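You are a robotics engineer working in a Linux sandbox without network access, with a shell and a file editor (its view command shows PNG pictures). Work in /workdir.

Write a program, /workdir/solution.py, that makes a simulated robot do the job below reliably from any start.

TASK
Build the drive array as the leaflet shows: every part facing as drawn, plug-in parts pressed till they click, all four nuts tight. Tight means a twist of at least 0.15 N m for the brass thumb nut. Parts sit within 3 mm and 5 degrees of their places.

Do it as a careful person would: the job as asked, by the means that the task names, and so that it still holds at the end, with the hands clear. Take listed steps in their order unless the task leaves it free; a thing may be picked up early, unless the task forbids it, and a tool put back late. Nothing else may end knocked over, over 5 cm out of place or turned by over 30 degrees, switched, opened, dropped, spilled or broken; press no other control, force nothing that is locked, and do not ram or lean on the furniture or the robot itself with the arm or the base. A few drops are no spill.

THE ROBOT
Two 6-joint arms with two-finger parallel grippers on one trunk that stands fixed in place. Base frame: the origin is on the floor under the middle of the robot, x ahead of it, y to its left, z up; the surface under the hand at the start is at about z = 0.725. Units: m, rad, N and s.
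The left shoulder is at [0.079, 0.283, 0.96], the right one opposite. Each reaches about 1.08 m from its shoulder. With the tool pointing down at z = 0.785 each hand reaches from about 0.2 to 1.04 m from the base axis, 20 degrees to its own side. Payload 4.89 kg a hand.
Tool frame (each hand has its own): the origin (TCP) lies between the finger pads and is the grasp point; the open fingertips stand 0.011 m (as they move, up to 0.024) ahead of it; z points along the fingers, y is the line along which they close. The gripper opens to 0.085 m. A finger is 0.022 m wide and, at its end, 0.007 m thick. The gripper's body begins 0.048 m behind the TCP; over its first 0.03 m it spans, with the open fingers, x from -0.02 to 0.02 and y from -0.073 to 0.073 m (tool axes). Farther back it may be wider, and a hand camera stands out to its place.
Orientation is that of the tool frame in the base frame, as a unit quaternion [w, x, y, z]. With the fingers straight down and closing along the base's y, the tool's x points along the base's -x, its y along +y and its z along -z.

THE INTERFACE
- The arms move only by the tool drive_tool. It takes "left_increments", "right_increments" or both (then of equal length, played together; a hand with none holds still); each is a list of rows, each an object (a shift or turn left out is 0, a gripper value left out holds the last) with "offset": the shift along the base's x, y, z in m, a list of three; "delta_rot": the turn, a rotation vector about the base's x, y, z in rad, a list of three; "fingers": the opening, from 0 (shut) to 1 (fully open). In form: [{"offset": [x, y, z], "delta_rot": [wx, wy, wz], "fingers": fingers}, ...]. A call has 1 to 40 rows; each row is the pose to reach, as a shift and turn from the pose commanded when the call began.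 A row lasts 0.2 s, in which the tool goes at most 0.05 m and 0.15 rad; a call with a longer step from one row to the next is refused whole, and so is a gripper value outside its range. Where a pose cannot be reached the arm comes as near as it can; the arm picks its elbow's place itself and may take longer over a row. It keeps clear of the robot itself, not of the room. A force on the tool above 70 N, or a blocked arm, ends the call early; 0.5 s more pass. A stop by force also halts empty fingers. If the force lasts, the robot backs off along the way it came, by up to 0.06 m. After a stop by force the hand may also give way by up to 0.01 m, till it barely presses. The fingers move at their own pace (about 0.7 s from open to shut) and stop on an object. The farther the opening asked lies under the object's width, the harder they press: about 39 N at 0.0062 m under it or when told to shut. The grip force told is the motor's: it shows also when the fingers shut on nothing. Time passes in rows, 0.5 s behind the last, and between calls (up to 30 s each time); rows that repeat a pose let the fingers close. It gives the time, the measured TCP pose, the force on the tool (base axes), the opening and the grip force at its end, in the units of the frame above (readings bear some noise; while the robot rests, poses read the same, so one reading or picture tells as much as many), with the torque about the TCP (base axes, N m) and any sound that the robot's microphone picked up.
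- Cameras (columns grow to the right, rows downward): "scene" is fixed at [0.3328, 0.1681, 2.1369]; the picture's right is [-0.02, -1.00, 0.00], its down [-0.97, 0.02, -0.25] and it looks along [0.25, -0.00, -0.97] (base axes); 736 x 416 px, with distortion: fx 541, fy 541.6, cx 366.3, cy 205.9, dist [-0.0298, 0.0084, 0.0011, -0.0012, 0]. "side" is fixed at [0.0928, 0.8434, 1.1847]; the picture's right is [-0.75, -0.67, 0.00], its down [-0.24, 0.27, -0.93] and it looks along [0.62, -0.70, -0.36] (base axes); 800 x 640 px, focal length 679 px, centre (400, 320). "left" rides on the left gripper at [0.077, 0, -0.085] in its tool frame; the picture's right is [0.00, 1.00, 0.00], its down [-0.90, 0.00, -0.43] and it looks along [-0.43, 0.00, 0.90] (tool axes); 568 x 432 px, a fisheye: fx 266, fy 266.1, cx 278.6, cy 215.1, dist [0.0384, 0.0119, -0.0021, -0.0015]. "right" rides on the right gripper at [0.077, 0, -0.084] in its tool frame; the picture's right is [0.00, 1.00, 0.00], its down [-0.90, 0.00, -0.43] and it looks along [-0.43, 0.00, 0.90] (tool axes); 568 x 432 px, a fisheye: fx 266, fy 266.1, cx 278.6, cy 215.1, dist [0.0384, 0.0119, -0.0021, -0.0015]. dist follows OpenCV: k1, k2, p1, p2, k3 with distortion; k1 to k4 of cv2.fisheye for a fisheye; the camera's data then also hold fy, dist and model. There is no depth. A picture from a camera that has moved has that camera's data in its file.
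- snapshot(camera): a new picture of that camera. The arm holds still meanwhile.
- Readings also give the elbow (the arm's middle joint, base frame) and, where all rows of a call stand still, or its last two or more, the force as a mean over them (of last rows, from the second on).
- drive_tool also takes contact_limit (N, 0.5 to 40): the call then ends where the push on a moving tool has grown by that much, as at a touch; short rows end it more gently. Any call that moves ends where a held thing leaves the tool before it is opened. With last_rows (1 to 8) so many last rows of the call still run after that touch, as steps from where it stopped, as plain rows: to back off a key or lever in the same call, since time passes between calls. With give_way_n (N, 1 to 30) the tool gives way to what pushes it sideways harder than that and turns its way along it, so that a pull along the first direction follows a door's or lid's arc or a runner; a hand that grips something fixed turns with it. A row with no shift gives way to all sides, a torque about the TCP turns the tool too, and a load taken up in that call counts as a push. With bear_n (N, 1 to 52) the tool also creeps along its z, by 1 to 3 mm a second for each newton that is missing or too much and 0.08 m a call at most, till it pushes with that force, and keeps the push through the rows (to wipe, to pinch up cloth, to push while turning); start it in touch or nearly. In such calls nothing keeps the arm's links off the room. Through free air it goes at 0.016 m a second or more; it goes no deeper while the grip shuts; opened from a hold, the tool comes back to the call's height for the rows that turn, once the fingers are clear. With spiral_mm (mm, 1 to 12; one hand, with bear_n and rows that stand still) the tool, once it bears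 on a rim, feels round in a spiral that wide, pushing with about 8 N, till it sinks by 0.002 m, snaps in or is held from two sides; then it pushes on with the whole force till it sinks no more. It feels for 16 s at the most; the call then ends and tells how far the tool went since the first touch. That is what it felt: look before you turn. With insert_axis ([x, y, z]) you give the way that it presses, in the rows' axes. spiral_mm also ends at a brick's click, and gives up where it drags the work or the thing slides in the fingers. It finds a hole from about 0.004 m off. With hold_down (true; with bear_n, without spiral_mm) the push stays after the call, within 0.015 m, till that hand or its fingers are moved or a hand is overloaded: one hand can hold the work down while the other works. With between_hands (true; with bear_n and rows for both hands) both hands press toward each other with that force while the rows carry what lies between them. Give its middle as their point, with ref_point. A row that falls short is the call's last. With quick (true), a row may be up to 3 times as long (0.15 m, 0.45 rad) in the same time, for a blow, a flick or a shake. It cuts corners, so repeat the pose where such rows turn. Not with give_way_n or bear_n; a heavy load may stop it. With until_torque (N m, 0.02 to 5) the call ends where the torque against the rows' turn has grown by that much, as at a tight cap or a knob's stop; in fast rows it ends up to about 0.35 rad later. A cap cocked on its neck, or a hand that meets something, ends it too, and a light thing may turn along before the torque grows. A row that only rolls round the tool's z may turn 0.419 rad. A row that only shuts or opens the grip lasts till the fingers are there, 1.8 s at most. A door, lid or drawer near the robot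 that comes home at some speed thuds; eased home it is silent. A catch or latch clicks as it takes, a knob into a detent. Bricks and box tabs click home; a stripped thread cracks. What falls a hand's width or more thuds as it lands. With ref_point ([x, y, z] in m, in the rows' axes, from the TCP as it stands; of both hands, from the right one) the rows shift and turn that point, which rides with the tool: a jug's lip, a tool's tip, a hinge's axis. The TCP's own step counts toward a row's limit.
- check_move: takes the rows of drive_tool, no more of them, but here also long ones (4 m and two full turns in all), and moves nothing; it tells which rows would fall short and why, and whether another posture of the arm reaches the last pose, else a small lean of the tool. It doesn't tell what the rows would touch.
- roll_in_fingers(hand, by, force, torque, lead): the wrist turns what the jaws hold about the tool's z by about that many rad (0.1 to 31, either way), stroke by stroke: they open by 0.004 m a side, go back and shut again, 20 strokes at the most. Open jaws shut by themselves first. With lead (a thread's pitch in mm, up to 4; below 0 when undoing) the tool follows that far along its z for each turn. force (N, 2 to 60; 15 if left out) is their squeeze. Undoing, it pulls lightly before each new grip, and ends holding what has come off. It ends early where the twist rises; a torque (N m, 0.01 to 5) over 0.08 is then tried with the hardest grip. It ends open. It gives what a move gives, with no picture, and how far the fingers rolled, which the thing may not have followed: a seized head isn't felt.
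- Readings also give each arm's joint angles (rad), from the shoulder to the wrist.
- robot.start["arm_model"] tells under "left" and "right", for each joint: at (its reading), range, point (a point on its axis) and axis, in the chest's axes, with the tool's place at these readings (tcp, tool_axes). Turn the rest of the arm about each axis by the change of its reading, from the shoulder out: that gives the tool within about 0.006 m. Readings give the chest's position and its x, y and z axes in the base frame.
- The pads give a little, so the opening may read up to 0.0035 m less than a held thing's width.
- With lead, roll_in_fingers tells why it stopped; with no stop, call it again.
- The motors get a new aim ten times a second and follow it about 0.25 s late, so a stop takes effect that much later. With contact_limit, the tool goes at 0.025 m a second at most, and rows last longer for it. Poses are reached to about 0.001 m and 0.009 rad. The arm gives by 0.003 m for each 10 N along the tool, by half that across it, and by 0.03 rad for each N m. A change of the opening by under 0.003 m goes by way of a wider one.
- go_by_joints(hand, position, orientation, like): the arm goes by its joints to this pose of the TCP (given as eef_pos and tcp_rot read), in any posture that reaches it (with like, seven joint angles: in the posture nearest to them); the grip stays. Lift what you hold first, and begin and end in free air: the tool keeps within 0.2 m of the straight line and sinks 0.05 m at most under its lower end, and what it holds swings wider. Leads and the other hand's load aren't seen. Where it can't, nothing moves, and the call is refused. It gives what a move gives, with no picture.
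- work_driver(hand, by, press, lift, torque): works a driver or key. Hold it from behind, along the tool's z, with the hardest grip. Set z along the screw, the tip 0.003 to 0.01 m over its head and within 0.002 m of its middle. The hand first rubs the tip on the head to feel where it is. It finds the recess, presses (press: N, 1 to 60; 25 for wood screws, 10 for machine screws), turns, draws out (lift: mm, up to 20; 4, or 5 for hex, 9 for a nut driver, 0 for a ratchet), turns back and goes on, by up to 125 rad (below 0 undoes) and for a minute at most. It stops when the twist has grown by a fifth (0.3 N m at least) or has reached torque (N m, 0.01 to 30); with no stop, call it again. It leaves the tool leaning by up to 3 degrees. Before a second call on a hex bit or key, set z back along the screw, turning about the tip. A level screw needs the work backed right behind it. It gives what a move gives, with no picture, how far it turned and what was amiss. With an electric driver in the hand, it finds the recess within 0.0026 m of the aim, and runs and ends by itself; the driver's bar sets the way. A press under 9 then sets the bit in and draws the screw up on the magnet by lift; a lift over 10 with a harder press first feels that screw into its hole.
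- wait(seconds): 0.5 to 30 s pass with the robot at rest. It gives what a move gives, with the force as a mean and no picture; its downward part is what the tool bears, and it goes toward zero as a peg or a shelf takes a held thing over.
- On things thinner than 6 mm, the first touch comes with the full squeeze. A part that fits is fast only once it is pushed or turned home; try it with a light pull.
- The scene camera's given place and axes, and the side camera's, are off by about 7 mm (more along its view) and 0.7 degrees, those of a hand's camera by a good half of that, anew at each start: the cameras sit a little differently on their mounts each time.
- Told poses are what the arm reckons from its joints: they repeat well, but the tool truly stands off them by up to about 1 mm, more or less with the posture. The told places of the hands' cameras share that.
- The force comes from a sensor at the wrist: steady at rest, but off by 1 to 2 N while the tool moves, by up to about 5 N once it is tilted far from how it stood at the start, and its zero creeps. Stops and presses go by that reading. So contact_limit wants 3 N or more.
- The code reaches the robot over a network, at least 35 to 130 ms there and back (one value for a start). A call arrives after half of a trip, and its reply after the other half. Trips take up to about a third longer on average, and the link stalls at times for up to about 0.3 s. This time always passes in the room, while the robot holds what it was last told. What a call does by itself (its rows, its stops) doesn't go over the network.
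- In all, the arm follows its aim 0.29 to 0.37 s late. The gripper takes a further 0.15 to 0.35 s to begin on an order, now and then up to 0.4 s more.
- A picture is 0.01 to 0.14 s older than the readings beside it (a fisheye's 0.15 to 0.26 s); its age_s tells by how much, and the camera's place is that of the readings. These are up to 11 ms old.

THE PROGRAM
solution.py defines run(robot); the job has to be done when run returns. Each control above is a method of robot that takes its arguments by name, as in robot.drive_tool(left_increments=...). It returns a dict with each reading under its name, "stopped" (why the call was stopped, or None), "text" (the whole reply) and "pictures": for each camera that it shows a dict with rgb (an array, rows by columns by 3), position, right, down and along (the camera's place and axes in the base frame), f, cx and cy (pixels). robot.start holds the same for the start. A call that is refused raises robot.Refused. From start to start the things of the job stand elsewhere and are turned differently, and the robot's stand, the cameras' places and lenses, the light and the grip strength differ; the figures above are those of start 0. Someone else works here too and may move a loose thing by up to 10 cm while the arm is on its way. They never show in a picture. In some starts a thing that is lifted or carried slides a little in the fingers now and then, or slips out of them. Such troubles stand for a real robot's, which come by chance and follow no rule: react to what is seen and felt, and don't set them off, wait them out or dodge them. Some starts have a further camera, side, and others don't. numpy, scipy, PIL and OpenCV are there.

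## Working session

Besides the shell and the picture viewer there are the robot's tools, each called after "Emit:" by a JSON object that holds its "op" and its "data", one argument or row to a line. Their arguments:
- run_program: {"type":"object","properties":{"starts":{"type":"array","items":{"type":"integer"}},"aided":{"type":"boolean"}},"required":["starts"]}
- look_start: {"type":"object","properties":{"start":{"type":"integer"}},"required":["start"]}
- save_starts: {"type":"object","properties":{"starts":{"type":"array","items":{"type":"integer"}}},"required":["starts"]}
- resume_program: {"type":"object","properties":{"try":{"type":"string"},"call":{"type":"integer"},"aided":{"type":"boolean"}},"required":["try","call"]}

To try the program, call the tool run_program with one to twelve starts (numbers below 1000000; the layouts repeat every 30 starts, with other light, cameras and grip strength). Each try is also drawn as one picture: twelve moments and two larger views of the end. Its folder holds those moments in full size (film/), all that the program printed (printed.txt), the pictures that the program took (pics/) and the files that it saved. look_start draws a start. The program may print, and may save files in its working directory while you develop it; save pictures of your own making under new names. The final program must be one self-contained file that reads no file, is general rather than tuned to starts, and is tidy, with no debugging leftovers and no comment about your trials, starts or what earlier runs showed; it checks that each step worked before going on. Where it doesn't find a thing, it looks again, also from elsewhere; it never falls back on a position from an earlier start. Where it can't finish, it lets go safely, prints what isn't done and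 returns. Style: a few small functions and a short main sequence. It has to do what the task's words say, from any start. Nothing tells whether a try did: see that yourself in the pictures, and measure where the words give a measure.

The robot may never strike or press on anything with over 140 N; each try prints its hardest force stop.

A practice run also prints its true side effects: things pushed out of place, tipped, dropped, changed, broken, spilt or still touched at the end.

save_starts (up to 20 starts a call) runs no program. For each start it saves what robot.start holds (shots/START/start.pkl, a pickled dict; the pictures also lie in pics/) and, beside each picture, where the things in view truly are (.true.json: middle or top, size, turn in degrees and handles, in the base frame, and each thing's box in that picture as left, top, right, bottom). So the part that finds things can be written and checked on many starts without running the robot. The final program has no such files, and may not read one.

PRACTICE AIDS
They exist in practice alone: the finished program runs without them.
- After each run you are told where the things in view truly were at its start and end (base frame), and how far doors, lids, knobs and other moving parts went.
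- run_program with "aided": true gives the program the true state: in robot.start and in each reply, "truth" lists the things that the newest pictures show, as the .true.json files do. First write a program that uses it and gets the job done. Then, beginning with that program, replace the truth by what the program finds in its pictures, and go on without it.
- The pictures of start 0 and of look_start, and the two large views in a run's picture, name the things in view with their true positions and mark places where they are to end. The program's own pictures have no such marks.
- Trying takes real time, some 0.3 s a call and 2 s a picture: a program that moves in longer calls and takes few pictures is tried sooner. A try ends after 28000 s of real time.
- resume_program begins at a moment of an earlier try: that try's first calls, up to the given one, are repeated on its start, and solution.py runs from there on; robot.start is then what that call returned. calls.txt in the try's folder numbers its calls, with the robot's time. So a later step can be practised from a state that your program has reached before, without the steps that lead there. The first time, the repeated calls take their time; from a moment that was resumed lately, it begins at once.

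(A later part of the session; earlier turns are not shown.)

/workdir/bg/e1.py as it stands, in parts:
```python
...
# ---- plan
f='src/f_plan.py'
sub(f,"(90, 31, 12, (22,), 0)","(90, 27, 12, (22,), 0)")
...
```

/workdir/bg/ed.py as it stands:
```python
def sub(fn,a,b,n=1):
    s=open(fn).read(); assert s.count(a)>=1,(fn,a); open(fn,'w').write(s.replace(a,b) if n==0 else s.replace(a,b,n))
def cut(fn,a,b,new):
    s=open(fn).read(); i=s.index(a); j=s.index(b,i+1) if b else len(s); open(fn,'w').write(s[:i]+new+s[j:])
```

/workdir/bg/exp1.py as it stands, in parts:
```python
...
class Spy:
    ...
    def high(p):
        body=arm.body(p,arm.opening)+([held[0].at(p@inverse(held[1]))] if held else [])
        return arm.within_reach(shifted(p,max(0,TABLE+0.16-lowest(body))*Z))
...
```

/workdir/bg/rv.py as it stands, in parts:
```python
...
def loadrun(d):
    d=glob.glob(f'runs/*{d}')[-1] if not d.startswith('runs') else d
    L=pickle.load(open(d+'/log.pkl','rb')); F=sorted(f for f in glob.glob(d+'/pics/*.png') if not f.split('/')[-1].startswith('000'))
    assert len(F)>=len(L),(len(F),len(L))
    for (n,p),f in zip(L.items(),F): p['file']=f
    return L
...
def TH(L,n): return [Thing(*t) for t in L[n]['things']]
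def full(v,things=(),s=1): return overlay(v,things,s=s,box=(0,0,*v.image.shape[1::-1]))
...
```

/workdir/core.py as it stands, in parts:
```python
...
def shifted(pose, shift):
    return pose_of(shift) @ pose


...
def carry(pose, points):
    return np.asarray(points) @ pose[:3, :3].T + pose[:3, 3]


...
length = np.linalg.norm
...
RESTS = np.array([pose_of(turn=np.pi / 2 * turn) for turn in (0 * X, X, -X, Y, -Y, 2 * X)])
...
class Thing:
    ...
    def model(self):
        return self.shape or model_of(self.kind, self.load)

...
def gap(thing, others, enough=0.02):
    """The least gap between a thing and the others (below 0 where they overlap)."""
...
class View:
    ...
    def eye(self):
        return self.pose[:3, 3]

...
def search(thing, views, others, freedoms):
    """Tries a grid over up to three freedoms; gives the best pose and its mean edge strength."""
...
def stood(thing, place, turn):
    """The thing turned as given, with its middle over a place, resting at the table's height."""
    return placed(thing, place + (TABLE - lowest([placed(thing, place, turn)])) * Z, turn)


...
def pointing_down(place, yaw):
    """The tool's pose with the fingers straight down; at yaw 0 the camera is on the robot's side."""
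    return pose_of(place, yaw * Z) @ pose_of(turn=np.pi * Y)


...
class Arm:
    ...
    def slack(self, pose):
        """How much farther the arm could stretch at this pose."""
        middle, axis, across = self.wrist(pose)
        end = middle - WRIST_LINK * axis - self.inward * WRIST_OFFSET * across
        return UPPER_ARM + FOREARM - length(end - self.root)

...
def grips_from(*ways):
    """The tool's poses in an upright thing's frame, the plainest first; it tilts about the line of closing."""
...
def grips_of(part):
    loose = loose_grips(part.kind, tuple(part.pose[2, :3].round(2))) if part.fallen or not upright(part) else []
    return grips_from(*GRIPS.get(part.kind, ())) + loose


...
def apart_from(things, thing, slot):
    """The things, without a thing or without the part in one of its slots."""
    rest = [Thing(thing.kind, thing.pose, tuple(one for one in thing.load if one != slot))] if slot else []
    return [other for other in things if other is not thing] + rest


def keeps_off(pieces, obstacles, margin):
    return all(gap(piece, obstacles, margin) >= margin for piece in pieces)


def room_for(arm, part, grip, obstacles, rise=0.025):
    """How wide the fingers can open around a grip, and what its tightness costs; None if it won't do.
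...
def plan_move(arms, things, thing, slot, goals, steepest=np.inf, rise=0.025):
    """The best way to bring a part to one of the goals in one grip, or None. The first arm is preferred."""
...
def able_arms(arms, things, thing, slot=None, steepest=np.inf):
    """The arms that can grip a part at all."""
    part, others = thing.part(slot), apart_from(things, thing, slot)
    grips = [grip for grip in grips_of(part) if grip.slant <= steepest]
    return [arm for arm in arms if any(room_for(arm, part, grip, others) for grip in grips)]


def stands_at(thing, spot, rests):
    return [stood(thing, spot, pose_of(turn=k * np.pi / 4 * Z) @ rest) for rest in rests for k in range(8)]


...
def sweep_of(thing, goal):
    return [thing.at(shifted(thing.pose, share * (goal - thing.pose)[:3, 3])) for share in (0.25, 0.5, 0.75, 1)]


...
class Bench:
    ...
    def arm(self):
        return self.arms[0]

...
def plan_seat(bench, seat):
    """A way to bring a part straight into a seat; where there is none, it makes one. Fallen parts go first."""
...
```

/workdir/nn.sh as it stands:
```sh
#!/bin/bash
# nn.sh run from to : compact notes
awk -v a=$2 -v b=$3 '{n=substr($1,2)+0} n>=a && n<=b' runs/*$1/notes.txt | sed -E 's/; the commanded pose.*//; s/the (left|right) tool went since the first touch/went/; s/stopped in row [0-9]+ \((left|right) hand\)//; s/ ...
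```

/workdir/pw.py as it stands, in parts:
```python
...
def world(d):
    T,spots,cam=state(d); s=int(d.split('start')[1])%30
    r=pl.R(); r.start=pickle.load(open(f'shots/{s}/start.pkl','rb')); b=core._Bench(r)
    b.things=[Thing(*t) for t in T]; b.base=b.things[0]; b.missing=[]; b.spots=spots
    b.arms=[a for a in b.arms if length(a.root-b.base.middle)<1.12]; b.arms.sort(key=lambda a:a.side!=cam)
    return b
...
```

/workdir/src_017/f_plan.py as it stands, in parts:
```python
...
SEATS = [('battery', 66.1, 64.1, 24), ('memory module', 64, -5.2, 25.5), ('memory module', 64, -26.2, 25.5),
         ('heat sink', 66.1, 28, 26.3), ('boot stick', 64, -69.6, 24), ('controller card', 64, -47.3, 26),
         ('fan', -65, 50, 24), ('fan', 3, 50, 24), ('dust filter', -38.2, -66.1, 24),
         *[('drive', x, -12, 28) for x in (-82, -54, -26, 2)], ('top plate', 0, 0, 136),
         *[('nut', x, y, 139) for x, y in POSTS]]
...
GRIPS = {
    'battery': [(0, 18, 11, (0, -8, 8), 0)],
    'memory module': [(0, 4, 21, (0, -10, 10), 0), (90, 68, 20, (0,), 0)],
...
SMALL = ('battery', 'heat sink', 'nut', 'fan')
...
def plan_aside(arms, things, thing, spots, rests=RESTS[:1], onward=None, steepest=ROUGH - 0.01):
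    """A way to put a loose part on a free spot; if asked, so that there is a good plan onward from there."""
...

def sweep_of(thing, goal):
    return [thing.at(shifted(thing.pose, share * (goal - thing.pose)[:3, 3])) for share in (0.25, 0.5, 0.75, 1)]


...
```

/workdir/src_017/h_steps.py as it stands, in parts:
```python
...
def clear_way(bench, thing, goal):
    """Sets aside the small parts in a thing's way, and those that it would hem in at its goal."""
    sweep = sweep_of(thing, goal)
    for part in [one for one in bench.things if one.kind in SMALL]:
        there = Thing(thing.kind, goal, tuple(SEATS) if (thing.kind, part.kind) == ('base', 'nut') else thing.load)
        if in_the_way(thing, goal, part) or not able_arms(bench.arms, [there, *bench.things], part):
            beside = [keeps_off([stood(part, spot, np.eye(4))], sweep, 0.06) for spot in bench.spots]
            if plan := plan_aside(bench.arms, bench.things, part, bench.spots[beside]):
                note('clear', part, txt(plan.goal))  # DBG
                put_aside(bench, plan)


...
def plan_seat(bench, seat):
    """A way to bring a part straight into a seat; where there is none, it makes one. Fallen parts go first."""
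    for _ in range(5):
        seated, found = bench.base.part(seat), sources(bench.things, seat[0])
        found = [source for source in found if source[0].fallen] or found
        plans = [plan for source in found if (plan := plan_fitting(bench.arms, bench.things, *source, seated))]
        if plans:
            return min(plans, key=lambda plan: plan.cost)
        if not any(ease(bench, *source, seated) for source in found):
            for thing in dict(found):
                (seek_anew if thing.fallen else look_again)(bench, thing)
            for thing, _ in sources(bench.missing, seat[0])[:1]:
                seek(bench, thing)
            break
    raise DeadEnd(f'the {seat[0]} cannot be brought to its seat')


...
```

```bash
cd /workdir && export OMP_NUM_THREADS=1 OPENBLAS_NUM_THREADS=1 && python - <<'E'
from pw import *
b=world('runs/017_start211'); arms=b.arms; things=b.things; thing=next(t for t in things if t.kind=='battery'); base=b.base
goal=shifted(base.pose,(-.04,0,0)); sweep=sweep_of(base,goal)
beside = [keeps_off([stood(thing, spot, np.eye(4))], sweep, 0.06) for spot in b.spots]; spots=b.spots[beside]; print(len(spots))
others = apart_from(things, thing, None); rests=RESTS[:1]
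slacks = np.array([[arm.slack(pointing_down(spot, 0)) for spot in spots] for arm in arms])
g=np.array([gap(stood(thing, spot, rests[0]), others, 0.06) for spot in spots])
merits = (g-0.03*length(spots-thing.middle,axis=1) + 0.3 * np.minimum(slacks.min(0), 0.1) - (slacks.max(0) < 0.01))
for _ in range(12):
    k=merits.argmax(); spot=spots[k]; print(spot.round(3),g[k].round(3),slacks[:,k].round(3),merits[k].round(3),end=' ')
    merits[length(spots - spot, axis=1) < 0.06] = -np.inf
    stands = [one for one in stands_at(thing, spot, rests) if keeps_off([one], others, 0.015)]
    p=plan_move(arms,things,thing,None,[o.pose for o in stands],2.99); print(len(stands),p and (p.arm.side,round(p.cost,2),p.opening,p.release))
print([ (a.side) for a in able_arms(arms,things,thing)])
im=np.full((700,900,3),255,np.uint8)
def px(p): return int(450-p[1]*800),int(700-(p[0]-.4)*800)
for s in b.spots: cv2.circle(im,px(s),2,(200,200,200),-1)
for s in spots: cv2.circle(im,px(s),2,(0,160,0),-1)
for t in things[:1]+things[3:]:
    lo,hi=t.model.low.min(0),t.model.high.max(0); c=carry(t.pose,[[lo[0],lo[1],0],[hi[0],lo[1],0],[hi[0],hi[1],0],[lo[0],hi[1],0]])
    cv2.polylines(im,[np.array([px(p) for p in c])],True,(0,0,0),1); cv2.putText(im,t.kind,px(t.middle),0,.4,(0,0,255))
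cv2.imwrite('v/m.png',im[100:])
E
```

```text
260
[ 0.715 -0.101  0.725] 0.009 [0.091 0.2  ] 0.027 4 ('left', np.float64(0.68), 0.036000000000000004, 0.025)
[0.766 0.299 0.725] 0.053 [ 0.214 -0.082] 0.024 8 ('left', np.float64(0.06), 0.036000000000000004, 0.036000000000000004)
[0.691 0.299 0.725] 0.032 [ 0.289 -0.03 ] 0.02 8 ('left', np.float64(0.06), 0.036000000000000004, 0.036000000000000004)
[0.616 0.349 0.725] 0.03 [ 0.373 -0.023] 0.018 6 ('left', np.float64(0.06), 0.036000000000000004, 0.036000000000000004)
[ 0.615 -0.251  0.725] 0.014 [0.057 0.352] 0.018 0 None
[ 0.64  -0.101  0.725] -0.008 [0.149 0.268] 0.013 0 None
[0.841 0.299 0.725] 0.06 [ 0.138 -0.136] 0.013 8 ('left', np.float64(0.06), 0.036000000000000004, 0.036000000000000004)
[ 0.615 -0.176  0.725] -0.012 [0.114 0.325] 0.007 0 None
[0.616 0.474 0.725] 0.047 [ 0.375 -0.128] 0.0 8 ('left', np.float64(0.07), 0.036000000000000004, 0.036000000000000004)
[ 0.715 -0.226  0.725] 0.008 [0.007 0.247] -0.002 0 None
[ 0.79  -0.101  0.725] -0.012 [0.03  0.131] -0.012 0 None
[ 0.765 -0.176  0.725] -0.008 [0.004 0.183] -0.018 0 None
['left', 'right']
```

View /workdir/v/m.png

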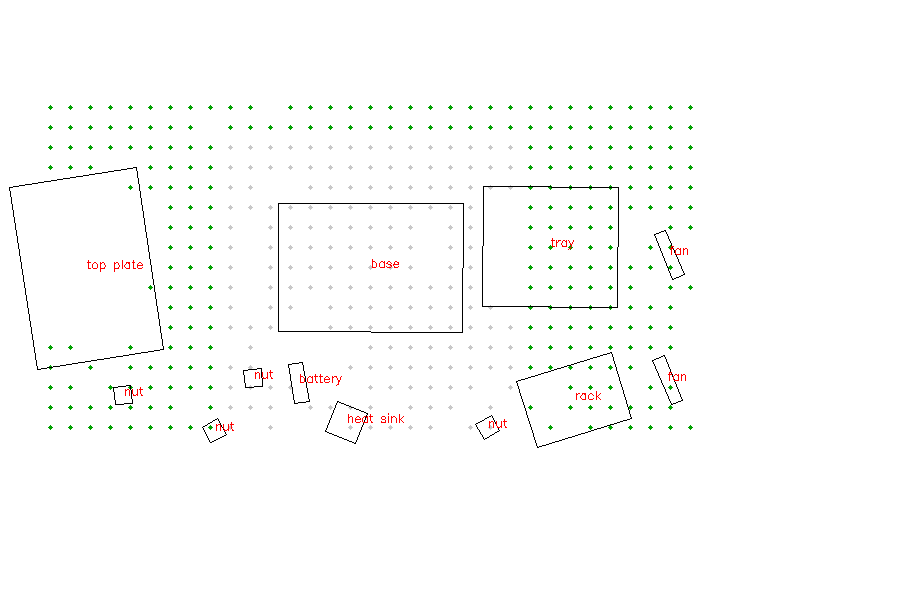

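```bash
cd /workdir && export OMP_NUM_THREADS=1 OPENBLAS_NUM_THREADS=1 && (python pl.py $(seq 0 14) > v/pl_a_old.txt & python pl.py $(seq 15 29) > v/pl_b_old.txt; wait) ; python - <<'E'
from pw import *
L=loadrun('017_start211'); b=world('runs/017_start211'); T=TH(L,104); bat=next(t for t in T if t.kind=='battery')
print('plain',able_arms(b.arms,T,bat))
bat.fallen=True
for g in grips_of(bat):
    for a in b.arms:
        r=room_for(a,bat,g,apart_from(T,bat,None))
        if r: print(a.side,round(g.width,3),round(g.slant,2),r)
bat.fallen=False
for g in grips_from((90,50,11,(0,),0)):
    for a in b.arms:
        r=room_for(a,bat,g,apart_from(T,bat,None))
        if r: print('ends',a.side,round(g.width,3),round(g.slant,2),r)
E
```

```text
plain []
left 0.018 1.1 (np.float64(0.0364), 0)
right 0.018 1.1 (np.float64(0.0364), 0)
left 0.05 1.3 (np.float64(0.068), 0)
right 0.05 1.3 (np.float64(0.068), 0)
left 0.05 1.3 (np.float64(0.068), 0)
right 0.05 1.3 (np.float64(0.068), 0)
left 0.05 1.1 (np.float64(0.061), 0.15)
right 0.05 1.1 (np.float64(0.061), 0.15)
left 0.05 1.1 (np.float64(0.061), 0.15)
right 0.05 1.1 (np.float64(0.061), 0.15)
right 0.05 1.5 (np.float64(0.068), 0)
left 0.05 1.1 (np.float64(0.068), 0)
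right 0.05 1.1 (np.float64(0.068), 0)
left 0.05 1.1 (np.float64(0.068), 0)
right 0.05 1.1 (np.float64(0.068), 0)
left 0.05 1.3 (np.float64(0.068), 0)
right 0.05 1.3 (np.float64(0.068), 0)
left 0.05 1.3 (np.float64(0.068), 0)
left 0.05 1.3 (np.float64(0.068), 0)
right 0.05 1.3 (np.float64(0.068), 0)
left 0.05 1.3 (np.float64(0.068), 0)
right 0.05 1.3 (np.float64(0.068), 0)
right 0.05 1.7 (np.float64(0.068), 0)
left 0.05 1.3 (np.float64(0.068), 0)
right 0.05 1.3 (np.float64(0.068), 0)
left 0.05 1.3 (np.float64(0.068), 0)
left 0.05 1.3 (np.float64(0.068), 0)
right 0.05 1.3 (np.float64(0.068), 0)
left 0.05 1.3 (np.float64(0.068), 0)
right 0.05 1.3 (np.float64(0.068), 0)
right 0.05 1.5 (np.float64(0.068), 0)
right 0.05 1.5 (np.float64(0.068), 0)
right 0.05 1.5 (np.float64(0.068), 0)
right 0.05 1.5 (np.float64(0.068), 0)
right 0.05 1.7 (np.float64(0.068), 0)
right 0.05 1.7 (np.float64(0.068), 0)
right 0.05 1.7 (np.float64(0.068), 0)
right 0.05 1.7 (np.float64(0.068), 0)
left 0.036 3.2 (np.float64(0.0431), 0.3)
right 0.036 3.2 (np.float64(0.0431), 0.3)
left 0.036 3.2 (np.float64(0.0431), 0.3)
right 0.036 3.2 (np.float64(0.0431), 0.3)
left 0.048 3.2 (np.float64(0.059399999999999994), 0.15)
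right 0.048 3.2 (np.float64(0.059399999999999994), 0.15)
left 0.048 3.2 (np.float64(0.059399999999999994), 0.15)
right 0.048 3.2 (np.float64(0.059399999999999994), 0.15)
left 0.036 3.4 (np.float64(0.0471), 0.15)
right 0.036 3.4 (np.float64(0.0471), 0.15)
left 0.036 3.4 (np.float64(0.0471), 0.15)
right 0.036 3.4 (np.float64(0.0471), 0.15)
left 0.05 3.2 (np.float64(0.068), 0)
right 0.05 3.2 (np.float64(0.068), 0)
left 0.05 3.2 (np.float64(0.068), 0)
right 0.05 3.2 (np.float64(0.068), 0)
left 0.053 3.2 (np.float64(0.0712), 0)
left 0.053 3.2 (np.float64(0.0712), 0)
right 0.053 3.2 (np.float64(0.0712), 0)
left 0.048 3.4 (np.float64(0.0664), 0)
right 0.048 3.4 (np.float64(0.0664), 0)
left 0.048 3.4 (np.float64(0.0664), 0)
right 0.048 3.4 (np.float64(0.0664), 0)
right 0.05 3.4 (np.float64(0.068), 0)
left 0.053 3.4 (np.float64(0.0712), 0)
right 0.053 3.4 (np.float64(0.0712), 0)
right 0.05 3.6 (np.float64(0.068), 0)
right 0.053 3.6 (np.float64(0.0712), 0)
right 0.053 3.6 (np.float64(0.0602), 0.3)
right 0.053 3.8 (np.float64(0.0642), 0.15)
ends left 0.05 0 (0.068, 0)
ends right 0.05 0 (0.068, 0)
ends left 0.05 0 (0.061, 0.15)
ends right 0.05 0 (0.061, 0.15)
ends left 0.05 0.2 (0.068, 0)
ends right 0.05 0.2 (0.068, 0)
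ends left 0.05 0.2 (0.068, 0)
ends right 0.05 0.4 (0.068, 0)
ends right 0.05 0.6 (0.061, 0.15)
```

```bash
cd /workdir && export OMP_NUM_THREADS=1 OPENBLAS_NUM_THREADS=1 && python - <<'E'
from ed import *
f='src/f_plan.py'
sub(f,"'battery': [(0, 18, 11, (0, -8, 8), 0)],","'battery': [(0, 18, 11, (0, -8, 8), 0), (90, 50, 11, (0,), 0)],")
sub(f,'''def sweep_of(thing, goal):''','''def plan_clearing(arms, things, thing, spots, coming):
    """A way to put a loose part aside, if possible where it is easy to grip even beside a thing that is coming."""
    others = [coming, *apart_from(things, thing, None)]

    def easy(one):
        plan = plan_move(arms, others, one, None, [one.pose])
        return plan if plan and plan.grip.cost < 0.3 and plan.opening > plan.grip.width + 0.015 else None

    return plan_aside(arms, things, thing, spots, RESTS[:1], easy) or plan_aside(arms, things, thing, spots)


def sweep_of(thing, goal):''')
f='src/h_steps.py'
sub(f,"plan_aside(bench.arms, bench.things, part, bench.spots[beside]):","plan_clearing(bench.arms, bench.things, part, bench.spots[beside], there):")
sub(f,'''                (seek_anew if thing.fallen else look_again)(bench, thing)
''','''                (seek_anew if thing.fallen else look_again)(bench, thing)
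                thing.fallen |= thing.kind in SMALL  # from now on any grip may be tried
''')
E
./build.sh; python pw.py '017_start211'; (python pl.py $(seq 0 14) > v/pl_a.txt & python pl.py $(seq 15 29) > v/pl_b.txt; wait); diff <(cat v/pl_a_old.txt v/pl_b_old.txt | cut -d' ' -f1,3-) <(cat v/pl_a.txt v/pl_b.txt | cut -d' ' -f1,3-) | cut -c1-230; grep -c '\*\*' v/pl_a.txt v/pl_b.txt
```

```text
017_start211 [batL0.1 g53] <base[  0. -40.]L0.0> [batL0.1 g28] baL0.2 heL0.4 [nutL0.3 g60] 11s
11c11
< 10 [heaL0.5] <base[  0. -40.]L0.0> baL0.2/pl0.4 meL0.0 meL0.5 heL0.6 boR0.3/pr0.4 coR0.4 [fanR0.4] faL0.5 [fanR0.8] faR0.4/pl0.0 duR0.3 drR0.5/pl0.0 drR0.8/pl0.0 drR0.6 drR0.3 toL0.3 nuL0.1 nuL0.1 - -
---
> 10 [heaL0.3] <base[  0. -40.]L0.0> baL0.2/pl0.4 meL0.0 meL0.5 heL0.4 boR0.3/pr0.4 coR0.4 [fanR0.4] faL0.5 [fanR0.8] faR0.4/pl0.0 duR0.3 drR0.5/pl0.0 drR0.8/pl0.0 drR0.6 drR0.3 toL0.3 nuL0.1 nuL0.1 - -
27c27
< 26 [batL0.1] <base[-10. -20.]L0.0> baL0.2/pl0.4 meL0.2 meR1.3 heR0.4/pl0.0 boR0.0/pl0.4 coR0.4 faL0.5 faL0.2 duR0.8/pl0.0 drL0.6 drL0.6 drL0.6 drL0.3 toL0.1 nuL0.1 nuL0.1 - -
---
> 26 <base[-10. -20.]L0.0> [batL0.5] baL0.2/pl0.4 meL0.2 meR1.3 heR0.4/pl0.0 boR0.0/pl0.4 coR0.4 faL0.5 faL0.2 duR0.8/pl0.0 drL0.6 drL0.6 drL0.6 drL0.3 toL0.1 nuL0.1 nuL0.1 - -
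29c29
< 28 [batL0.1] [heaL0.5] <base[  20. -130.]L0.0> [batL0.1] baL0.2/pl0.4 meR0.3 meR0.3 heR0.4 boR0.2/pr0.4 coR0.4 faR1.1/pl0.0 [fanR1.3] faR0.4/pl0.0 <tray[ -5. -35.]R0.4> duR1.0 drR0.5/pl0.0 drL0.8 drL0.6 drL0.3 toL0.1 nuL0.1 nuL0
---
> 28 [batL0.1] [heaL0.3] <base[  20. -130.]L0.0> [batL0.1] baL0.2/pl0.4 meR0.3 meR0.3 heL0.6 boR0.4/pr0.4 coR0.4 faR1.1/pl0.0 [fanR1.3] faR0.4/pl0.0 <tray[ -5. -35.]R0.4> duR1.0 drR0.5/pl0.0 drL0.8 drL0.6 drL0.3 toL0.1 nuL0.1 nuL0
v/pl_a.txt:0
v/pl_b.txt:0
```

```bash
cd /workdir && export OMP_NUM_THREADS=1 OPENBLAS_NUM_THREADS=1 && python - <<'E'
from ed import *
f='src/f_plan.py'
sub(f,"'battery': [(0, 18, 11, (0, -8, 8), 0), (90, 50, 11, (0,), 0)],","'battery': [(0, 18, 11, (0, -8, 8), 0)],")
E
./build.sh; python - <<'E'
from pw import *
L=loadrun('017_start211'); b=world('runs/017_start211'); b.things=TH(L,104); b.base=b.things[0]
core.look_again=lambda *a:None
for k in range(2):
    try: q=plan_seat(b,SEATS[0]); print(pl.out,q.cost,q.grip.slant)
    except Trouble as e: print(e)
E
ls -d runs/01[1-7]_* | wc -l; ls -d runs/01[1-7]_* | sed 's/.*start//' | awk '{print $1%30}' | sort -n | uniq -c | awk '{printf "%s:%s ",$2,$1}'; (python pw.py '01[1-4]_*' > v/pw_a.txt & python pw.py '01[5-7]_*' > v/pw_b.txt; wait); cat v/pw_a.txt v/pw_b.txt | cut -c1-170
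```

```text
the battery cannot be brought to its seat
['[batL1.6 g28]'] 0.24676069251933536 0
64
0:4 1:4 2:3 3:4 4:4 5:2 6:3 7:3 8:2 9:3 10:1 11:1 12:3 13:2 14:3 15:1 16:2 17:1 18:1 19:2 20:1 21:1 22:2 23:1 24:3 25:1 26:1 27:1 28:3 29:1 011_start120 <base[-10. -20.]L0.0> baL0.2 heL0.4 **fan** [nutL0.5 g60] 10s
011_start121 <base[-50. -20.]L0.0> baL0.2 heL0.4 [nutL0.5 g60] 9s
011_start122 <base[ 10. -10.]L0.0> baR0.7 heR0.4 [fanR1.8 g60] [fanR1.6 g57] [nutR0.5 g60] 13s
011_start123 <base[-10. -20.]L0.0> baL0.3 heR0.4 faR1.3 [nutL0.5 g60] [nutL0.5 g60] 10s
011_start124 baR0.3 heR0.4 [nutR0.5 g60] 7s
011_start125 [batR0.3 g60] [nutL0.3 g53] [nutL0.1 g60] <base[  20. -130.]L0.0> [batR0.3 g50] baR0.2 heL0.6 <tray[ 15. -15.]R0.3> faR1.1 **fan** [nutL0.5 g60] 26s
011_start126 [batL0.1 g36] [nutL0.3 g20] <base[  0. -90.]L0.0> baR0.5 heL0.6 [nutL0.5 g60] 15s
011_start132 [nutL0.1 g54] <base[  0. -20.]L0.0> [batL0.1 g52] baL0.2 heL0.4 faL1.1 [nutL0.3 g59] 14s
011_start134 [nutL0.1 g60] [nutL0.1 g31] [nutL0.1 g48] <base[-10. -40.]L0.0> [nutL0.1 g42] baL0.3 heL0.4 [fanR0.2 g42] 18s
011_start136 [heaR0.5 g52] <base[ 40. -50.]L0.0> baR0.5 heR0.4 [fanR0.9 g22] - - - - [nutR0.5 g54] 11s
011_start139 [heaL0.3 g27] [fanL0.0 g34] [nutL0.1 g52] <base[  0. -70.]L0.0> baL0.2 heR0.4 [nutR0.3 g54] 13s
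011_start148 [heaL0.3 g57] [batL0.3 g42] [nutR0.5 g21] <base[  20. -130.]L0.0> baR0.5 heL0.6 faR1.1 [fanR1.3 g36] [nutR0.3 g51] <tray[ -5. -35.]R0.4> 20s
012_start134 [nutL0.1 g60] [nutL0.1 g31] [nutL0.1 g31] <base[-10. -40.]L0.0> [nutL0.1 g47] baL0.3 heL0.4 [fanR0.2 g42] 17s
012_start151 [batL0.1 g52] <base[ 10. -40.]L0.0> [batL0.1 g30] baL0.2 heL0.4 9s
012_start152 <base[ 20. -10.]L0.0> baR0.7 heR0.4 [fanR1.8 g60] [fanR1.8 g51] [nutR0.5 g60] 10s
013_start0 <base[-10. -20.]L0.0> baL0.2 heL0.4 [fanR1.3 g49] [nutL0.5 g60] 7s
013_start22 <base[  0. -20.]L0.0> [batL0.3 g60] baL0.2 heR0.4 [nutL0.3 g59] [nutR0.5 g60] 9s
013_start24 baL0.2 heL0.4 faL1.1 4s
013_start31 [batL0.1 g52] <base[  0. -40.]L0.0> [batL0.1 g35] baL0.2 heL0.4 [nutL0.3 g60] 8s
013_start33 <base[-30. -10.]L0.0> [batL0.1 g54] baL0.2 heR0.6 faR1.3 [nutL0.5 g60] [nutL0.5 g60] 9s
013_start34 baR0.3 heR0.4 [nutR0.5 g60] 5s
013_start36 [batL0.1 g36] [nutL0.3 g20] <base[  0. -90.]L0.0> baR0.5 heL0.6 [nutL0.6 g54] 10s
013_start37 <base[-30. -10.]L0.0> baL0.3 heL0.4 faL1.3 [fanR1.1 g60] [nutL0.3 g60] 7s
013_start38 baL0.2 heL0.4 5s
013_start42 [nutL0.1 g60] <base[-10. -20.]L0.0> baL0.2 heL0.4 [nutL0.3 g60] 8s
013_start58 [heaL0.3 g59] [batL0.3 g41] [nutL0.1 g36] <base[  20. -130.]L0.0> baR0.5 heL0.6 faR1.1 [fanR1.3 g35] <tray[ -5. -35.]R0.4> [nutL0.3 g54] 14s
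013_start9 [nutL0.2 g50] [nutL0.1 g33] <base[-10. -20.]L0.0> baL0.2 meR1.0 heR0.6 [nutL0.7 g60] 10s
014_start157 <base[-30. -10.]L0.0> baL0.2 heL0.4 faL1.3 [fanR1.1 g60] [nutL0.3 g60] 7s
014_start158 baL0.2 heL0.4 5s
014_start159 [nutL0.1 g50] [nutL0.1 g35] <base[-10. -20.]L0.0> baL0.2 meR1.0 heR0.6 [nutL0.7 g60] 10s
014_start160 [heaL0.3 g32] <base[  0. -40.]L0.0> baL0.2 heL0.4 [fanR0.4 g60] [fanR0.8 g53] [nutL0.3 g60] 11s
014_start161 baL0.2 heL0.4 [fanR0.6 g60] 5s
014_start163 [batL0.1 g19] <base[  0. -40.]L0.0> baL0.2 heR0.4 [nutL0.5 g60] 7s
014_start165 baL0.2 heL0.4 5s
014_start167 <base[-10. -20.]L0.0> baL0.2 heL0.6 [fanR0.4 g60] - - - - - [nutL0.4 g60] 6s
014_start168 <base[-10. -20.]L0.0> baL0.2 heL0.4 5s
014_start170 [batL0.6 g60] baL0.2 heL0.4 [fanR1.5 g53] 7s
014_start172 <base[  0. -20.]L0.0> [batL0.3 g60] baL0.2 heR0.4 [nutR0.5 g59] 8s
014_start174 baL0.2 heL0.4 faL1.1 [nutR0.3 g60] 5s
015_start180 <base[  0. -20.]L0.0> baL0.2 heL0.4 [fanR1.3 g49] [nutL0.5 g60] 9s
015_start183 <base[-30. -10.]L0.0> [batL0.1 g47] baL0.2 heR0.6 faR1.3 [nutL0.5 g60] [nutL0.5 g60] 12s
015_start184 baR0.3 heR0.4 [nutR0.5 g60] 7s
015_start185 [batR0.3 g60] [nutL0.3 g54] [nutR0.5 g20] <base[  20. -130.]L0.0> [batR0.3 g50] baR0.2 heL0.6 <tray[ 15. -15.]R0.3> faR1.1 [fanR1.1 g47] [nutL0.3 g60] 22s
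015_start186 [batL0.1 g36] [nutL0.3 g20] <base[-30. -80.]L0.0> [batL0.1 g49] baL0.2 heL0.6 [nutL0.5 g60] 16s
015_start192 [nutL0.1 g54] <base[-10. -20.]L0.0> [batL0.1 g52] baL0.2 heL0.4 [nutL0.3 g59] 16s
015_start201 <base[-10. -20.]L0.0> baL0.2 heL0.4 [fanR0.0 g60] 10s
015_start203 baL0.2 heL0.4 [fanR0.4 g60] [nutL0.4 g60] [nutL0.3 g60] 10s
015_start205 <base[-10. -20.]L0.0> baL0.2 heL0.4 [fanR0.2 g55] [nutL0.5 g59] [nutL0.3 g59] 11s
015_start206 [heaL0.3 g20] [batL0.1 g22] [fanL0.1 g17] [nutR1.4 g42] <base[ -30. -110.]L0.0> [batL1.4 g30] baL0.3 meR1.3 heR0.4 19s
015_start207 <base[-10. -20.]L0.0> baL0.6 heL0.4 [nutL0.3 g59] 9s
015_start209 <base[  0. -20.]L0.0> baR0.5 heR0.4 [nutR0.5 g60] 8s
runs/016_start180 skip FileNotFoundError(2, 'No such file or directory')
017_start211 [batL0.1 g53] <base[  0. -40.]L0.0> [batL0.1 g28] baL0.2 heL0.4 [nutL0.3 g60] 9s
017_start212 <base[ 20. -10.]L0.0> baR0.7 heR0.4 [fanR1.8 g60] [fanR1.2 g60] [nutR0.5 g60] 13s
017_start213 <base[-30. -10.]L0.0> [batL0.1 g52] baL0.2 heL0.4 faR1.3 [nutL0.5 g60] [nutL0.5 g60] 11s
017_start214 baR0.3 heR0.4 [nutR0.5 g60] 7s
017_start217 <base[-30. -10.]L0.0> baL0.3 heL0.4 faL1.3 [fanR1.1 g60] [nutL0.3 g60] 7s
017_start219 [heaL0.4 g60] [nutL0.1 g34] [nutL0.1 g36] <base[-10. -30.]L0.0> baL0.2 meR1.0 heR0.4 [nutL0.5 g60] 10s
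017_start223 [batL0.1 g19] <base[  0. -40.]L0.0> baL0.2 heR0.4 [nutL0.3 g60] 7s
017_start224 [nutL0.1 g60] [nutL0.1 g31] [nutL0.1 g48] <base[-10. -40.]L0.0> [nutL0.2 g42] baL0.3 heL0.4 [fanR0.2 g42] 13s
017_start226 [heaR0.5 g54] [nutR0.3 g18] <base[  0. -70.]L0.0> baL0.2 heR0.4 [fanR0.8 g60] [nutL0.1 g60] [nutR0.3 g60] 12s
017_start229 [heaL0.3 g28] [fanL0.0 g33] [nutL0.1 g48] <base[  0. -70.]L0.0> baL0.2 heR0.4 [nutR0.3 g55] 10s
017_start234 baL0.2 heL0.4 faL1.1 4s
017_start238 [heaL0.3 g54] [batL0.3 g42] [nutL0.1 g38] <base[  20. -130.]L0.0> baR0.5 heL0.6 faR1.1 [fanR1.3 g36] <tray[ -5. -35.]R0.4> [nutL0.3 g50] 14s
```

```bash
cd /workdir && grep -n "controller\|=====" runs/017_start226/notes.txt | cut -c1-100 | head -12; a=$(grep "===== ('controller" runs/017_start226/notes.txt | head -1 | sed 's/^#//; s/ .*//'); ./nn.sh 017_start226 $a $((a+125)) 175 | grep -v "locate base"
```

```text
38:#83 ===== ('battery', 66.1, 64.1, 24) left tilt 0 width 0.018000000000000002 0.036000000000000004
51:#102 ===== ('memory module', 64, -5.2, 25.5) right tilt 0 width 0.004 0.022 0.022 0.28
65:#124 ===== ('memory module', 64, -26.2, 25.5) right tilt 0 width 0.004 0.022 0.011 0.33
78:#145 ===== ('heat sink', 66.1, 28, 26.3) right tilt 0 width 0.04 0.057999999999999996 0.057999999
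89:#162 ===== ('boot stick', 64, -69.6, 24) right tilt 0 width 0.008 0.026 0.026 0.04
102:#180 ===== ('controller card', 64, -47.3, 26) right tilt 0.2 width 0.0016 0.0196 0.0126 0.37
116:#200 ===== ('fan', -65, 50, 24) right tilt 0.4 width 0.015 0.033 0.026 0.62
146:#244 ===== ('fan', -65, 50, 24) right tilt 0.4 width 0.015 0.033 0.026 0.62
166:#285 ===== ('fan', 3, 50, 24) right tilt 0.2 width 0.015 0.033 0.026 0.42
180:#311 ===== ('dust filter', -38.2, -66.1, 24) right tilt 0.2 width 0.006 0.024 0.0130000000000000
193:#329 ===== ('drive', -82, -12, 28) right tilt 0.2 width 0.0095 0.0165 0.027499999999999997 0.53
204:#345 ===== ('drive', -54, -12, 28) right tilt 0 width 0.0095 0.0165 0.0165 0.63
#180 seated [0.7 1.3 -0. ][0.4 0.1 0.2] 0.73 0.54 
#180 ===== ('controller card', 64, -47.3, 26) right tilt 0.2 width 0.001 0.019 0.012 0.37
#182 locate tray [894.9 -223.2 725. ][-96.5 0. 0. ] 62,86 0.57 by [0.3 0.1 0. ][0.4 0. 0. ]
#184 locate tray [894.8 -222.9 725. ][-96.5 0. 0. ] 58,86 0.52 by [-0.2 -0.1 0. ][-0. 0. 0.]
#186 shut [877.8 -197.6 798.8][-96.5 -11.2 -179.7] F [0.7 -0.1 -1. ] open 1.7 grip 14.4 
#189 in hand [-5.3 0. 3.3][-0. 0.6 0. ] 0.51 
#191 in hand [-3.4 0. -4.4][0. -2.5 -0. ] 0.62 
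#192 over rel [-0.1 -0.5 34.5][0.1 -0.4 0. ] F [1.3 0.2 -1. ] open 1.7 grip 14.4 
#193 touch rel [0.6 0.5 12.6][0.1 0.2 0.2] F [-0.1 -0.3 -3.3] open 1.7 grip 14.4 CONTACT11
#194 spiral rel [0.8 0.2 5.9][0.1 0.7 -0.2] F [0. 0.2 -1. ] open 1.7 grip 14.5 went: [0.000, -0.000, -0.005] | : SANK
#198 poke rel [0. 0. 1.] [-4.1 -1. 28.5] 
#200 seated [1.1 0.6 2.5][0.2 -0.1 -0.5] 0.69 0.52 
#200 ===== ('fan', -65, 50, 24) right tilt 0.4 width 0.015 0.033 0.026 0.62
#207 locate fan [713.3 -275.6 725. ][159.8 -0. 0. ] 95,90 0.9 by [-0.9 -0.4 0. ][0.9 0. 0. ]
#209 locate fan [713.4 -275.3 725. ][159.8 -0. 0. ] 90,92 0.88 by [-0.1 -0.3 0. ][0.1 0. 0. ]
#211 shut [704.7 -272. 791.3][159.7 23. 179.7] F [0.6 1.8 -0.4] open 15.1 grip 20.7 
#215 in hand [1.5 0. -3.9][0. -4.6 -0. ] 0.61 
#217 in hand [0.9 0. -4.2][-0. -4.1 -0. ] 0.41 
#218 over rel [0.3 -0.1 37.8][-0.1 -0. -0.2] F [-0.4 1. -0.6] open 14.8 grip 20.3 
#219 touch rel [0.8 0.5 31.4][0. -0. -0.1] F [-0.3 0. 0.2] open 14.8 grip 21.2 CONTACT6
#220 spiral rel [-0.5 0.9 25.9][-0.1 -0.3 0.3] F [-0.4 1.4 7.2] open 14.8 grip 20.8 went: [0.0, 0.001, -0.005]
#223 in hand [2.2 -0. -6.4][0. -3.4 -0. ] 0.49 
#225 in hand [2.3 -0. -6.3][0. -4.3 -0. ] 0.57 
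#226 over rel [-0. 0.2 37.7][0.3 -0.1 -0.1] F [-0.5 0.9 -1.1] open 14.8 grip 21.0 
#227 touch rel [0.2 0.6 26.2][-0.1 0.1 0.1] F [0.3 1. 0. ] open 14.8 grip 20.9 CONTACT7
#228 spiral rel [-1. 0.3 23.4][-1.1 -0.2 0.2] F [-1.6 0.6 6.1] open 14.8 grip 20.1 went: [-0.000, 0.001, -0.002]
#231 in hand [3.2 0. -6.4][0. -4.4 -0. ] 0.41 
#233 in hand [-0.8 0. -8.7][0. -2.5 -0. ] 0.41 
#234 over rel [-0. -0.1 38.4][-0.2 -0.2 0. ] F [0.2 1. -1.1] open 14.8 grip 21.2 
#235 touch rel [-0.2 0.5 24.1][-0.2 0.6 0.2] F [0.4 1.1 0.4] open 14.8 grip 20.9 CONTACT8
#236 spiral rel [-0.1 1.2 22.7][-1.7 0.7 0.3] F [-1.3 3.5 7.8] open 14.8 grip 20.9 went: [0.000, -0.000, -0.001]
#237 Trouble: the fan does not go in
#240 over rel [-0.9 0.1 39.8][0.3 0.3 0.1] F [0.4 0.8 0.1] open 14.8 grip 21.0 
#241 touch rel [-0.1 0.1 8.1][-0.3 0. -0.2] F [1.3 1.4 0.3] open 14.8 grip 20.9 CONTACT14
#242 spiral rel [1.3 -2.6 7.5][-1. 0.4 -0.4] F [-0.3 2.5 8.4] open 14.8 grip 20.6 went: [-0.000, 0.002, -0.000]
#244 found fan [713.4 -275.3 725. ][159.8 -0. 0. ] 
#244 ===== ('fan', -65, 50, 24) right tilt 0.4 width 0.015 0.033 0.026 0.62
#251 locate fan [713. -272.9 725. ][158.7 -0. 0. ] 97,89 0.88 by [1.2 -2.1 0. ][-1.2 -0. -0. ]
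#253 locate fan [713.1 -272.8 725. ][158.7 -0. 0. ] 94,92 0.88 by [-0.1 -0.1 0. ][-0. -0. -0.]
#255 shut [703.8 -270.2 791.6][158.9 22.8 179.9] F [1.3 0.7 -0.1] open 14.8 grip 20.8 
#259 in hand [-1.5 0. -0.7][-0. 0.7 0. ] 0.38 
#261 in hand [-4.8 0. -1.3][0. -4.2 -0. ] 0.48 
#262 over rel [1. 0.4 38.9][0. -0.3 0.1] F [-0.2 1.4 -1.1] open 14.8 grip 20.9 
#263 touch rel [-1.7 -0.1 24.9][0.1 0.5 -0.1] F [0.1 2.3 -0.9] open 14.8 grip 21.3 CONTACT8
#264 spiral rel [-3. -0.5 0. ][-0.3 0.2 -0.3] F [0. 0.7 1. ] open 14.8 grip 20.9 went: [0.0, 0.001, -0.023] | : SANK
#267 seated [-0.7 0.3 -1.2][-0.3 -0.2 -0.2] 0.62 0.55 
#267 relay fan [1079.4 -233. 725. ][-26.5 0. -0. ] [665.6 -275.8 725. ][180. 0. 0.] right 0.015 0.8
#275 locate fan [1076.2 -231.7 725. ][-27.2 -0. -0. ] 97,91 0.95 by [-3.4 -0.3 -0. ][-0.7 -0. 0. ]
#277 locate fan [1076.1 -231.8 725. ][-26.9 -0. -0. ] 93,92 0.96 by [-0.1 -0.1 -0. ][0.3 -0. 0. ]
#279 shut [1060.4 -223.5 785.9][-27.1 -45.9 -179.8] F [2. 2.4 0.4] open 15.1 grip 20.6 
#282 over rel [0.3 0.6 40.5][0.3 0.2 0. ] F [2.4 -0.5 -2.9] open 15.1 grip 20.7 
#283 touch rel [-0.5 0.1 0.2][-0.3 -0. -0. ] F [2.1 -0.3 -1.5] open 14.8 grip 20.8 CONTACT18
#285 found fan [665.6 -275.8 725. ][180. 0. 0.] 
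#285 ===== ('fan', 3, 50, 24) right tilt 0.2 width 0.015 0.033 0.026 0.42
#292 locate fan [667. -276.3 725. ][-179.7 -0. 0. ] 83,85 0.88 by [-1.4 0.5 0. ][0.3 -0. 0. ]
#294 locate fan [667. -276.4 725. ][-179.9 -0. 0. ] 86,88 0.9 by [-0. 0.1 -0. ][-0.1 -0. -0. ]
#296 shut [662. -276.8 793.6][180. 11.4 180. ] F [0.5 1.2 -0.7] open 14.8 grip 20.6 
#299 in hand [-0.2 0. -3.3][0. -2.5 -0. ] 0.75 
#301 in hand [-0.6 -0. -3.7][0. -4.1 -0. ] 0.61 
#302 over rel [0.2 -0.1 37.6][0.4 0.2 0.1] F [0.8 -0.1 -1.4] open 14.8 grip 21.0 
#303 touch rel [-1. 0.1 13.3][-0.1 0.1 -0.2] F [-0.5 0.9 -1.2] open 14.8 grip 21.1 CONTACT12
#304 spiral rel [-1. -0.3 2.7][-0. 0.4 0.8] F [0.6 1.9 -0.6] open 14.8 grip 20.7 went: [-0.001, -0.000, 0.000] | : SANK
```

```bash
cd /workdir && python - <<'E'
import re,glob,numpy as np,collections
def num(s): return np.array(re.sub(r'(?<!e)-',' -',s).split(),float)
tot=collections.Counter()
for f in sorted(glob.glob('runs/01[1-7]_*/notes.txt')):
    cur=None; ev=[]
    def flush():
        if cur:
            tot[cur]+=1
            if sum(e.startswith('o') for e in ev)>1: print(f[5:8],f[14:17],cur,' '.join(e for e in ev if e!='o'))
    for l in open(f):
        if m:=re.search(r"===== \('([\w ]+)'",l): flush(); cur=m[1]; ev=[]
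        elif re.search(r'#\d+ (relay|clear|pass|slide)',l): flush(); cur=None
        elif 'Trouble' in l: ev.append('TROUBLE:'+l.split('Trouble:')[1].strip()[-16:]); flush(); cur=None
        elif ' over rel' in l: ev.append('o')
        elif m:=re.search(r' (touch|spiral) rel \[([^]]*)\]\[([^]]*)\]',l):
            p,t=num(m[2]),num(m[3]); ev.append(f'|t{p[2]:.0f}' if m[1]=='touch' else f's({p[0]:.1f},{p[1]:.1f},{p[2]:.0f};{t[1]:.1f})')
    flush()
print(dict(tot))
E
```

```text
014 163 drive |t49 s(1.2,-0.6,47;0.3) |t47 s(-0.1,-1.3,46;-0.3) |t46 s(-0.3,-1.2,46;-0.6) TROUBLE:e does not go in
014 163 drive |t47 s(-1.0,-1.1,46;-0.8) |t47 s(-0.4,-1.8,46;-0.4) |t46 s(-0.3,-0.6,46;-0.4) TROUBLE:e does not go in
014 163 drive |t47 s(-0.4,-1.3,47;-0.1) |t46 s(-0.6,1.4,46;-0.1) |t46 s(-1.4,-1.0,45;-0.2) TROUBLE:e does not go in
014 163 drive |t47 s(-1.3,-0.2,46;0.2) |t46 s(-0.4,1.3,46;0.1) |t46 s(-1.2,-0.5,45;-0.4) TROUBLE:e does not go in
014 168 drive |t120 s(-0.1,0.7,116;-0.2) |t116 s(0.7,-0.6,113;-0.1) |t113 s(-1.4,1.4,110;-0.2) TROUBLE:e does not go in
014 168 drive |t119 s(-4.3,-1.0,116;-0.9) |t115 s(1.2,-0.0,112;-0.1) |t113 s(-0.4,0.5,110;-0.0) TROUBLE:e does not go in
014 168 drive |t106 s(0.7,0.7,104;-0.1) |t106 s(-0.8,0.2,103;-0.2) |t105 s(-0.4,1.8,102;-0.1) TROUBLE:e does not go in
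014 168 drive |t99 s(0.1,0.5,96;-0.3) |t98 s(0.8,1.5,94;-0.0) |t96 s(-1.3,1.3,93;-0.1) TROUBLE:e does not go in
014 170 dust filter |t31 s(0.4,0.7,28;0.3) |t28 s(0.9,-1.3,26;-0.2) |t26 s(1.1,-2.6,25;-0.2) TROUBLE:r does not go in
014 174 fan |t45 s(0.7,16.0,27;0.4) |t45 s(0.6,15.6,27;0.2) |t45 s(0.0,15.6,27;0.5) TROUBLE:n does not go in
014 174 fan |t45 s(-0.1,15.3,27;0.1) |t46 s(-1.3,15.8,27;1.7) |t44 s(0.5,15.9,27;0.7) TROUBLE:n does not go in
014 174 fan |t45 s(-0.1,15.9,27;0.8) |t46 s(0.2,15.4,27;0.1) |t46 s(-0.6,15.5,27;0.8) TROUBLE:n does not go in
014 174 fan |t46 s(-0.3,15.9,27;1.2) |t45 s(-0.1,16.2,27;0.8) |t52 s(-1.0,14.8,34;1.1) TROUBLE:n does not go in
014 174 fan |t46 s(1.3,16.3,27;-0.1) |t45 s(0.5,15.7,27;-0.1) |t45 s(-0.5,15.5,26;0.0) TROUBLE:n does not go in
014 174 fan |t45 s(-0.5,16.2,27;1.0) |t45 s(-0.0,15.9,27;-0.1) |t46 s(-0.4,16.7,27;0.4) TROUBLE:n does not go in
017 226 fan |t31 s(-0.5,0.9,26;-0.3) |t26 s(-1.0,0.3,23;-0.2) |t24 s(-0.1,1.2,23;0.7) TROUBLE:n does not go in
{'battery': 54, 'memory module': 107, 'heat sink': 55, 'boot stick': 49, 'controller card': 50, 'fan': 106, 'dust filter': 53, 'drive': 197, 'top plate': 45, 'nut': 195}
```

```bash
cd /workdir && python - <<'E'
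import re,glob,numpy as np,collections
def num(s): return np.array(re.sub(r'(?<!e)-',' -',s).split(),float)
D=collections.defaultdict(list)
for f in sorted(glob.glob('runs/01[457]_*/notes.txt')):
    cur=None
    for l in open(f):
        if m:=re.search(r"===== \('([\w ]+)'",l): cur=m[1]
        elif m:=re.search(r'poke rel \[([^]]*)\] \[([^]]*)\] ?(snap)?',l):
            D[cur].append(f"{num(m[1])[2]:.1f}/{np.linalg.norm(num(m[2])):.0f}{'*' if m[3] else ''}")
for k,v in D.items(): print(k,len(v),' '.join(v))
E
cat ck.py; python ck.py 017
```

```text
memory module 65 -0.0/30* 0.2/31* -0.4/29* -0.3/31* -0.3/29* -0.9/27* -0.8/28* -0.3/29* -0.5/28* -0.4/29* -0.6/27* -0.2/30* -0.1/31* -0.2/30* -0.2/29* -0.3/29* -0.3/30* -0.3/28* -0.6/31* -0.9/30* -0.7/29* -0.7/28* -1.0/29* 0.0/31* -0.1/28* -0.1/5* -0.2/6* -0.2/30* -0.3/30* 0.0/30* 0.1/29* -0.1/30* 0.2/29* -0.2/28* -0.3/29* -0.5/29* -0.2/32* -0.3/28* -0.2/30* -0.4/30* -1.2/26* -0.1/27* -0.1/28* -1.3/28* -0.9/27* -0.3/28* -0.3/28* -0.1/30* -0.2/30* -0.3/35* -0.0/4* 0.0/32* 0.4/30* -0.5/27* -0.6/28* -1.4/27* -0.4/30* -0.4/31* -0.2/27* -0.2/28* 0.0/30* -0.4/31* -0.2/29* -0.3/29* -0.2/31*
controller card 34 -0.4/28* 0.4/33 -1.4/26* -1.3/26* -1.4/29* -1.2/26* -1.3/29* -1.0/29* -1.1/28* -1.0/27* -1.7/27* -0.6/4* -1.0/29* -11.4/4 -1.1/29* -0.7/27* -0.9/25* -0.9/28* -0.1/21* -0.6/27* -2.1/23* -1.3/27* -1.9/26* -1.1/27* -0.9/29* -1.0/35* -0.7/31* -1.5/26* -2.1/26* -1.2/31* 1.0/29 -0.2/4* -1.1/29* -1.1/28*
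dust filter 3 14.7/1 14.1/2 -0.2/2
fan 7 -0.5/0 -0.8/1 -0.4/1 -0.4/1 0.0/2 -0.5/2 -0.9/1
drive 1 3.9/2
boot stick 6 -0.9/35* -0.5/32* -0.1/31* -0.8/28* -1.8/30* -0.6/33*
battery 3 3.5/6 3.5/5 -0.3/32*
import re,glob,sys
for f in sorted(glob.glob(f'runs/{sys.argv[1]}_*/notes.txt')):
    T=open(f).read(); parts=re.split(r"#\d+ ===== ",T)[1:]; o=''; last={}
    for p in parts: last[p.split(')')[0]]=last.get(p.split(')')[0],'')+p
    for k,p in last.items():
        kind=k.split("'")[1]
        if kind=='nut': o+=' n'+('T' if 'torque asked for' in p else '**')+str(round(sum(map(float,re.findall(r'rolled rel.*fingers rolled: ([\d.]+)',p)))))
        elif kind in('battery','memory module','heat sink','boot stick','controller card','drive'): o+=' '+kind[:2]+('c' if 'snap' in p else '**')
        else: o+=' '+kind[:2]
    print(f[5:17],o)
017_start211 
017_start212  bac mec mec hec boc coc fa fa du drc drc drc drc to nT36 nT36 nT36 nT37
017_start213  bac mec mec hec boc coc fa fa du drc drc drc drc to nT37 nT37 nT37 nT37
017_start214  bac mec mec hec boc coc fa fa du drc drc drc drc to nT37 nT37 nT37 nT36
017_start217  bac mec mec hec boc coc fa fa du drc drc drc drc to nT37 nT37 nT37 nT37
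017_start219  bac mec mec hec boc coc fa fa du drc drc drc drc to nT37 nT37 nT37 nT37
017_start223  bac mec mec hec boc coc fa fa du drc drc drc drc to nT37 nT36 nT36 nT37
017_start224  bac mec mec hec boc coc fa fa du drc drc drc drc to nT37 nT37 nT37 nT37
017_start226  bac mec mec hec boc co** fa fa du drc drc drc drc to nT36 nT37 nT37 nT37
017_start229  bac mec mec hec boc coc fa fa du drc drc drc drc to nT37 nT37 nT37 nT37
017_start234  bac mec mec hec boc coc fa fa du drc drc drc drc to nT36 nT37 nT36 nT36
017_start238  bac mec mec hec boc coc fa fa du drc drc drc drc to nT36 nT37 nT37 nT37
```

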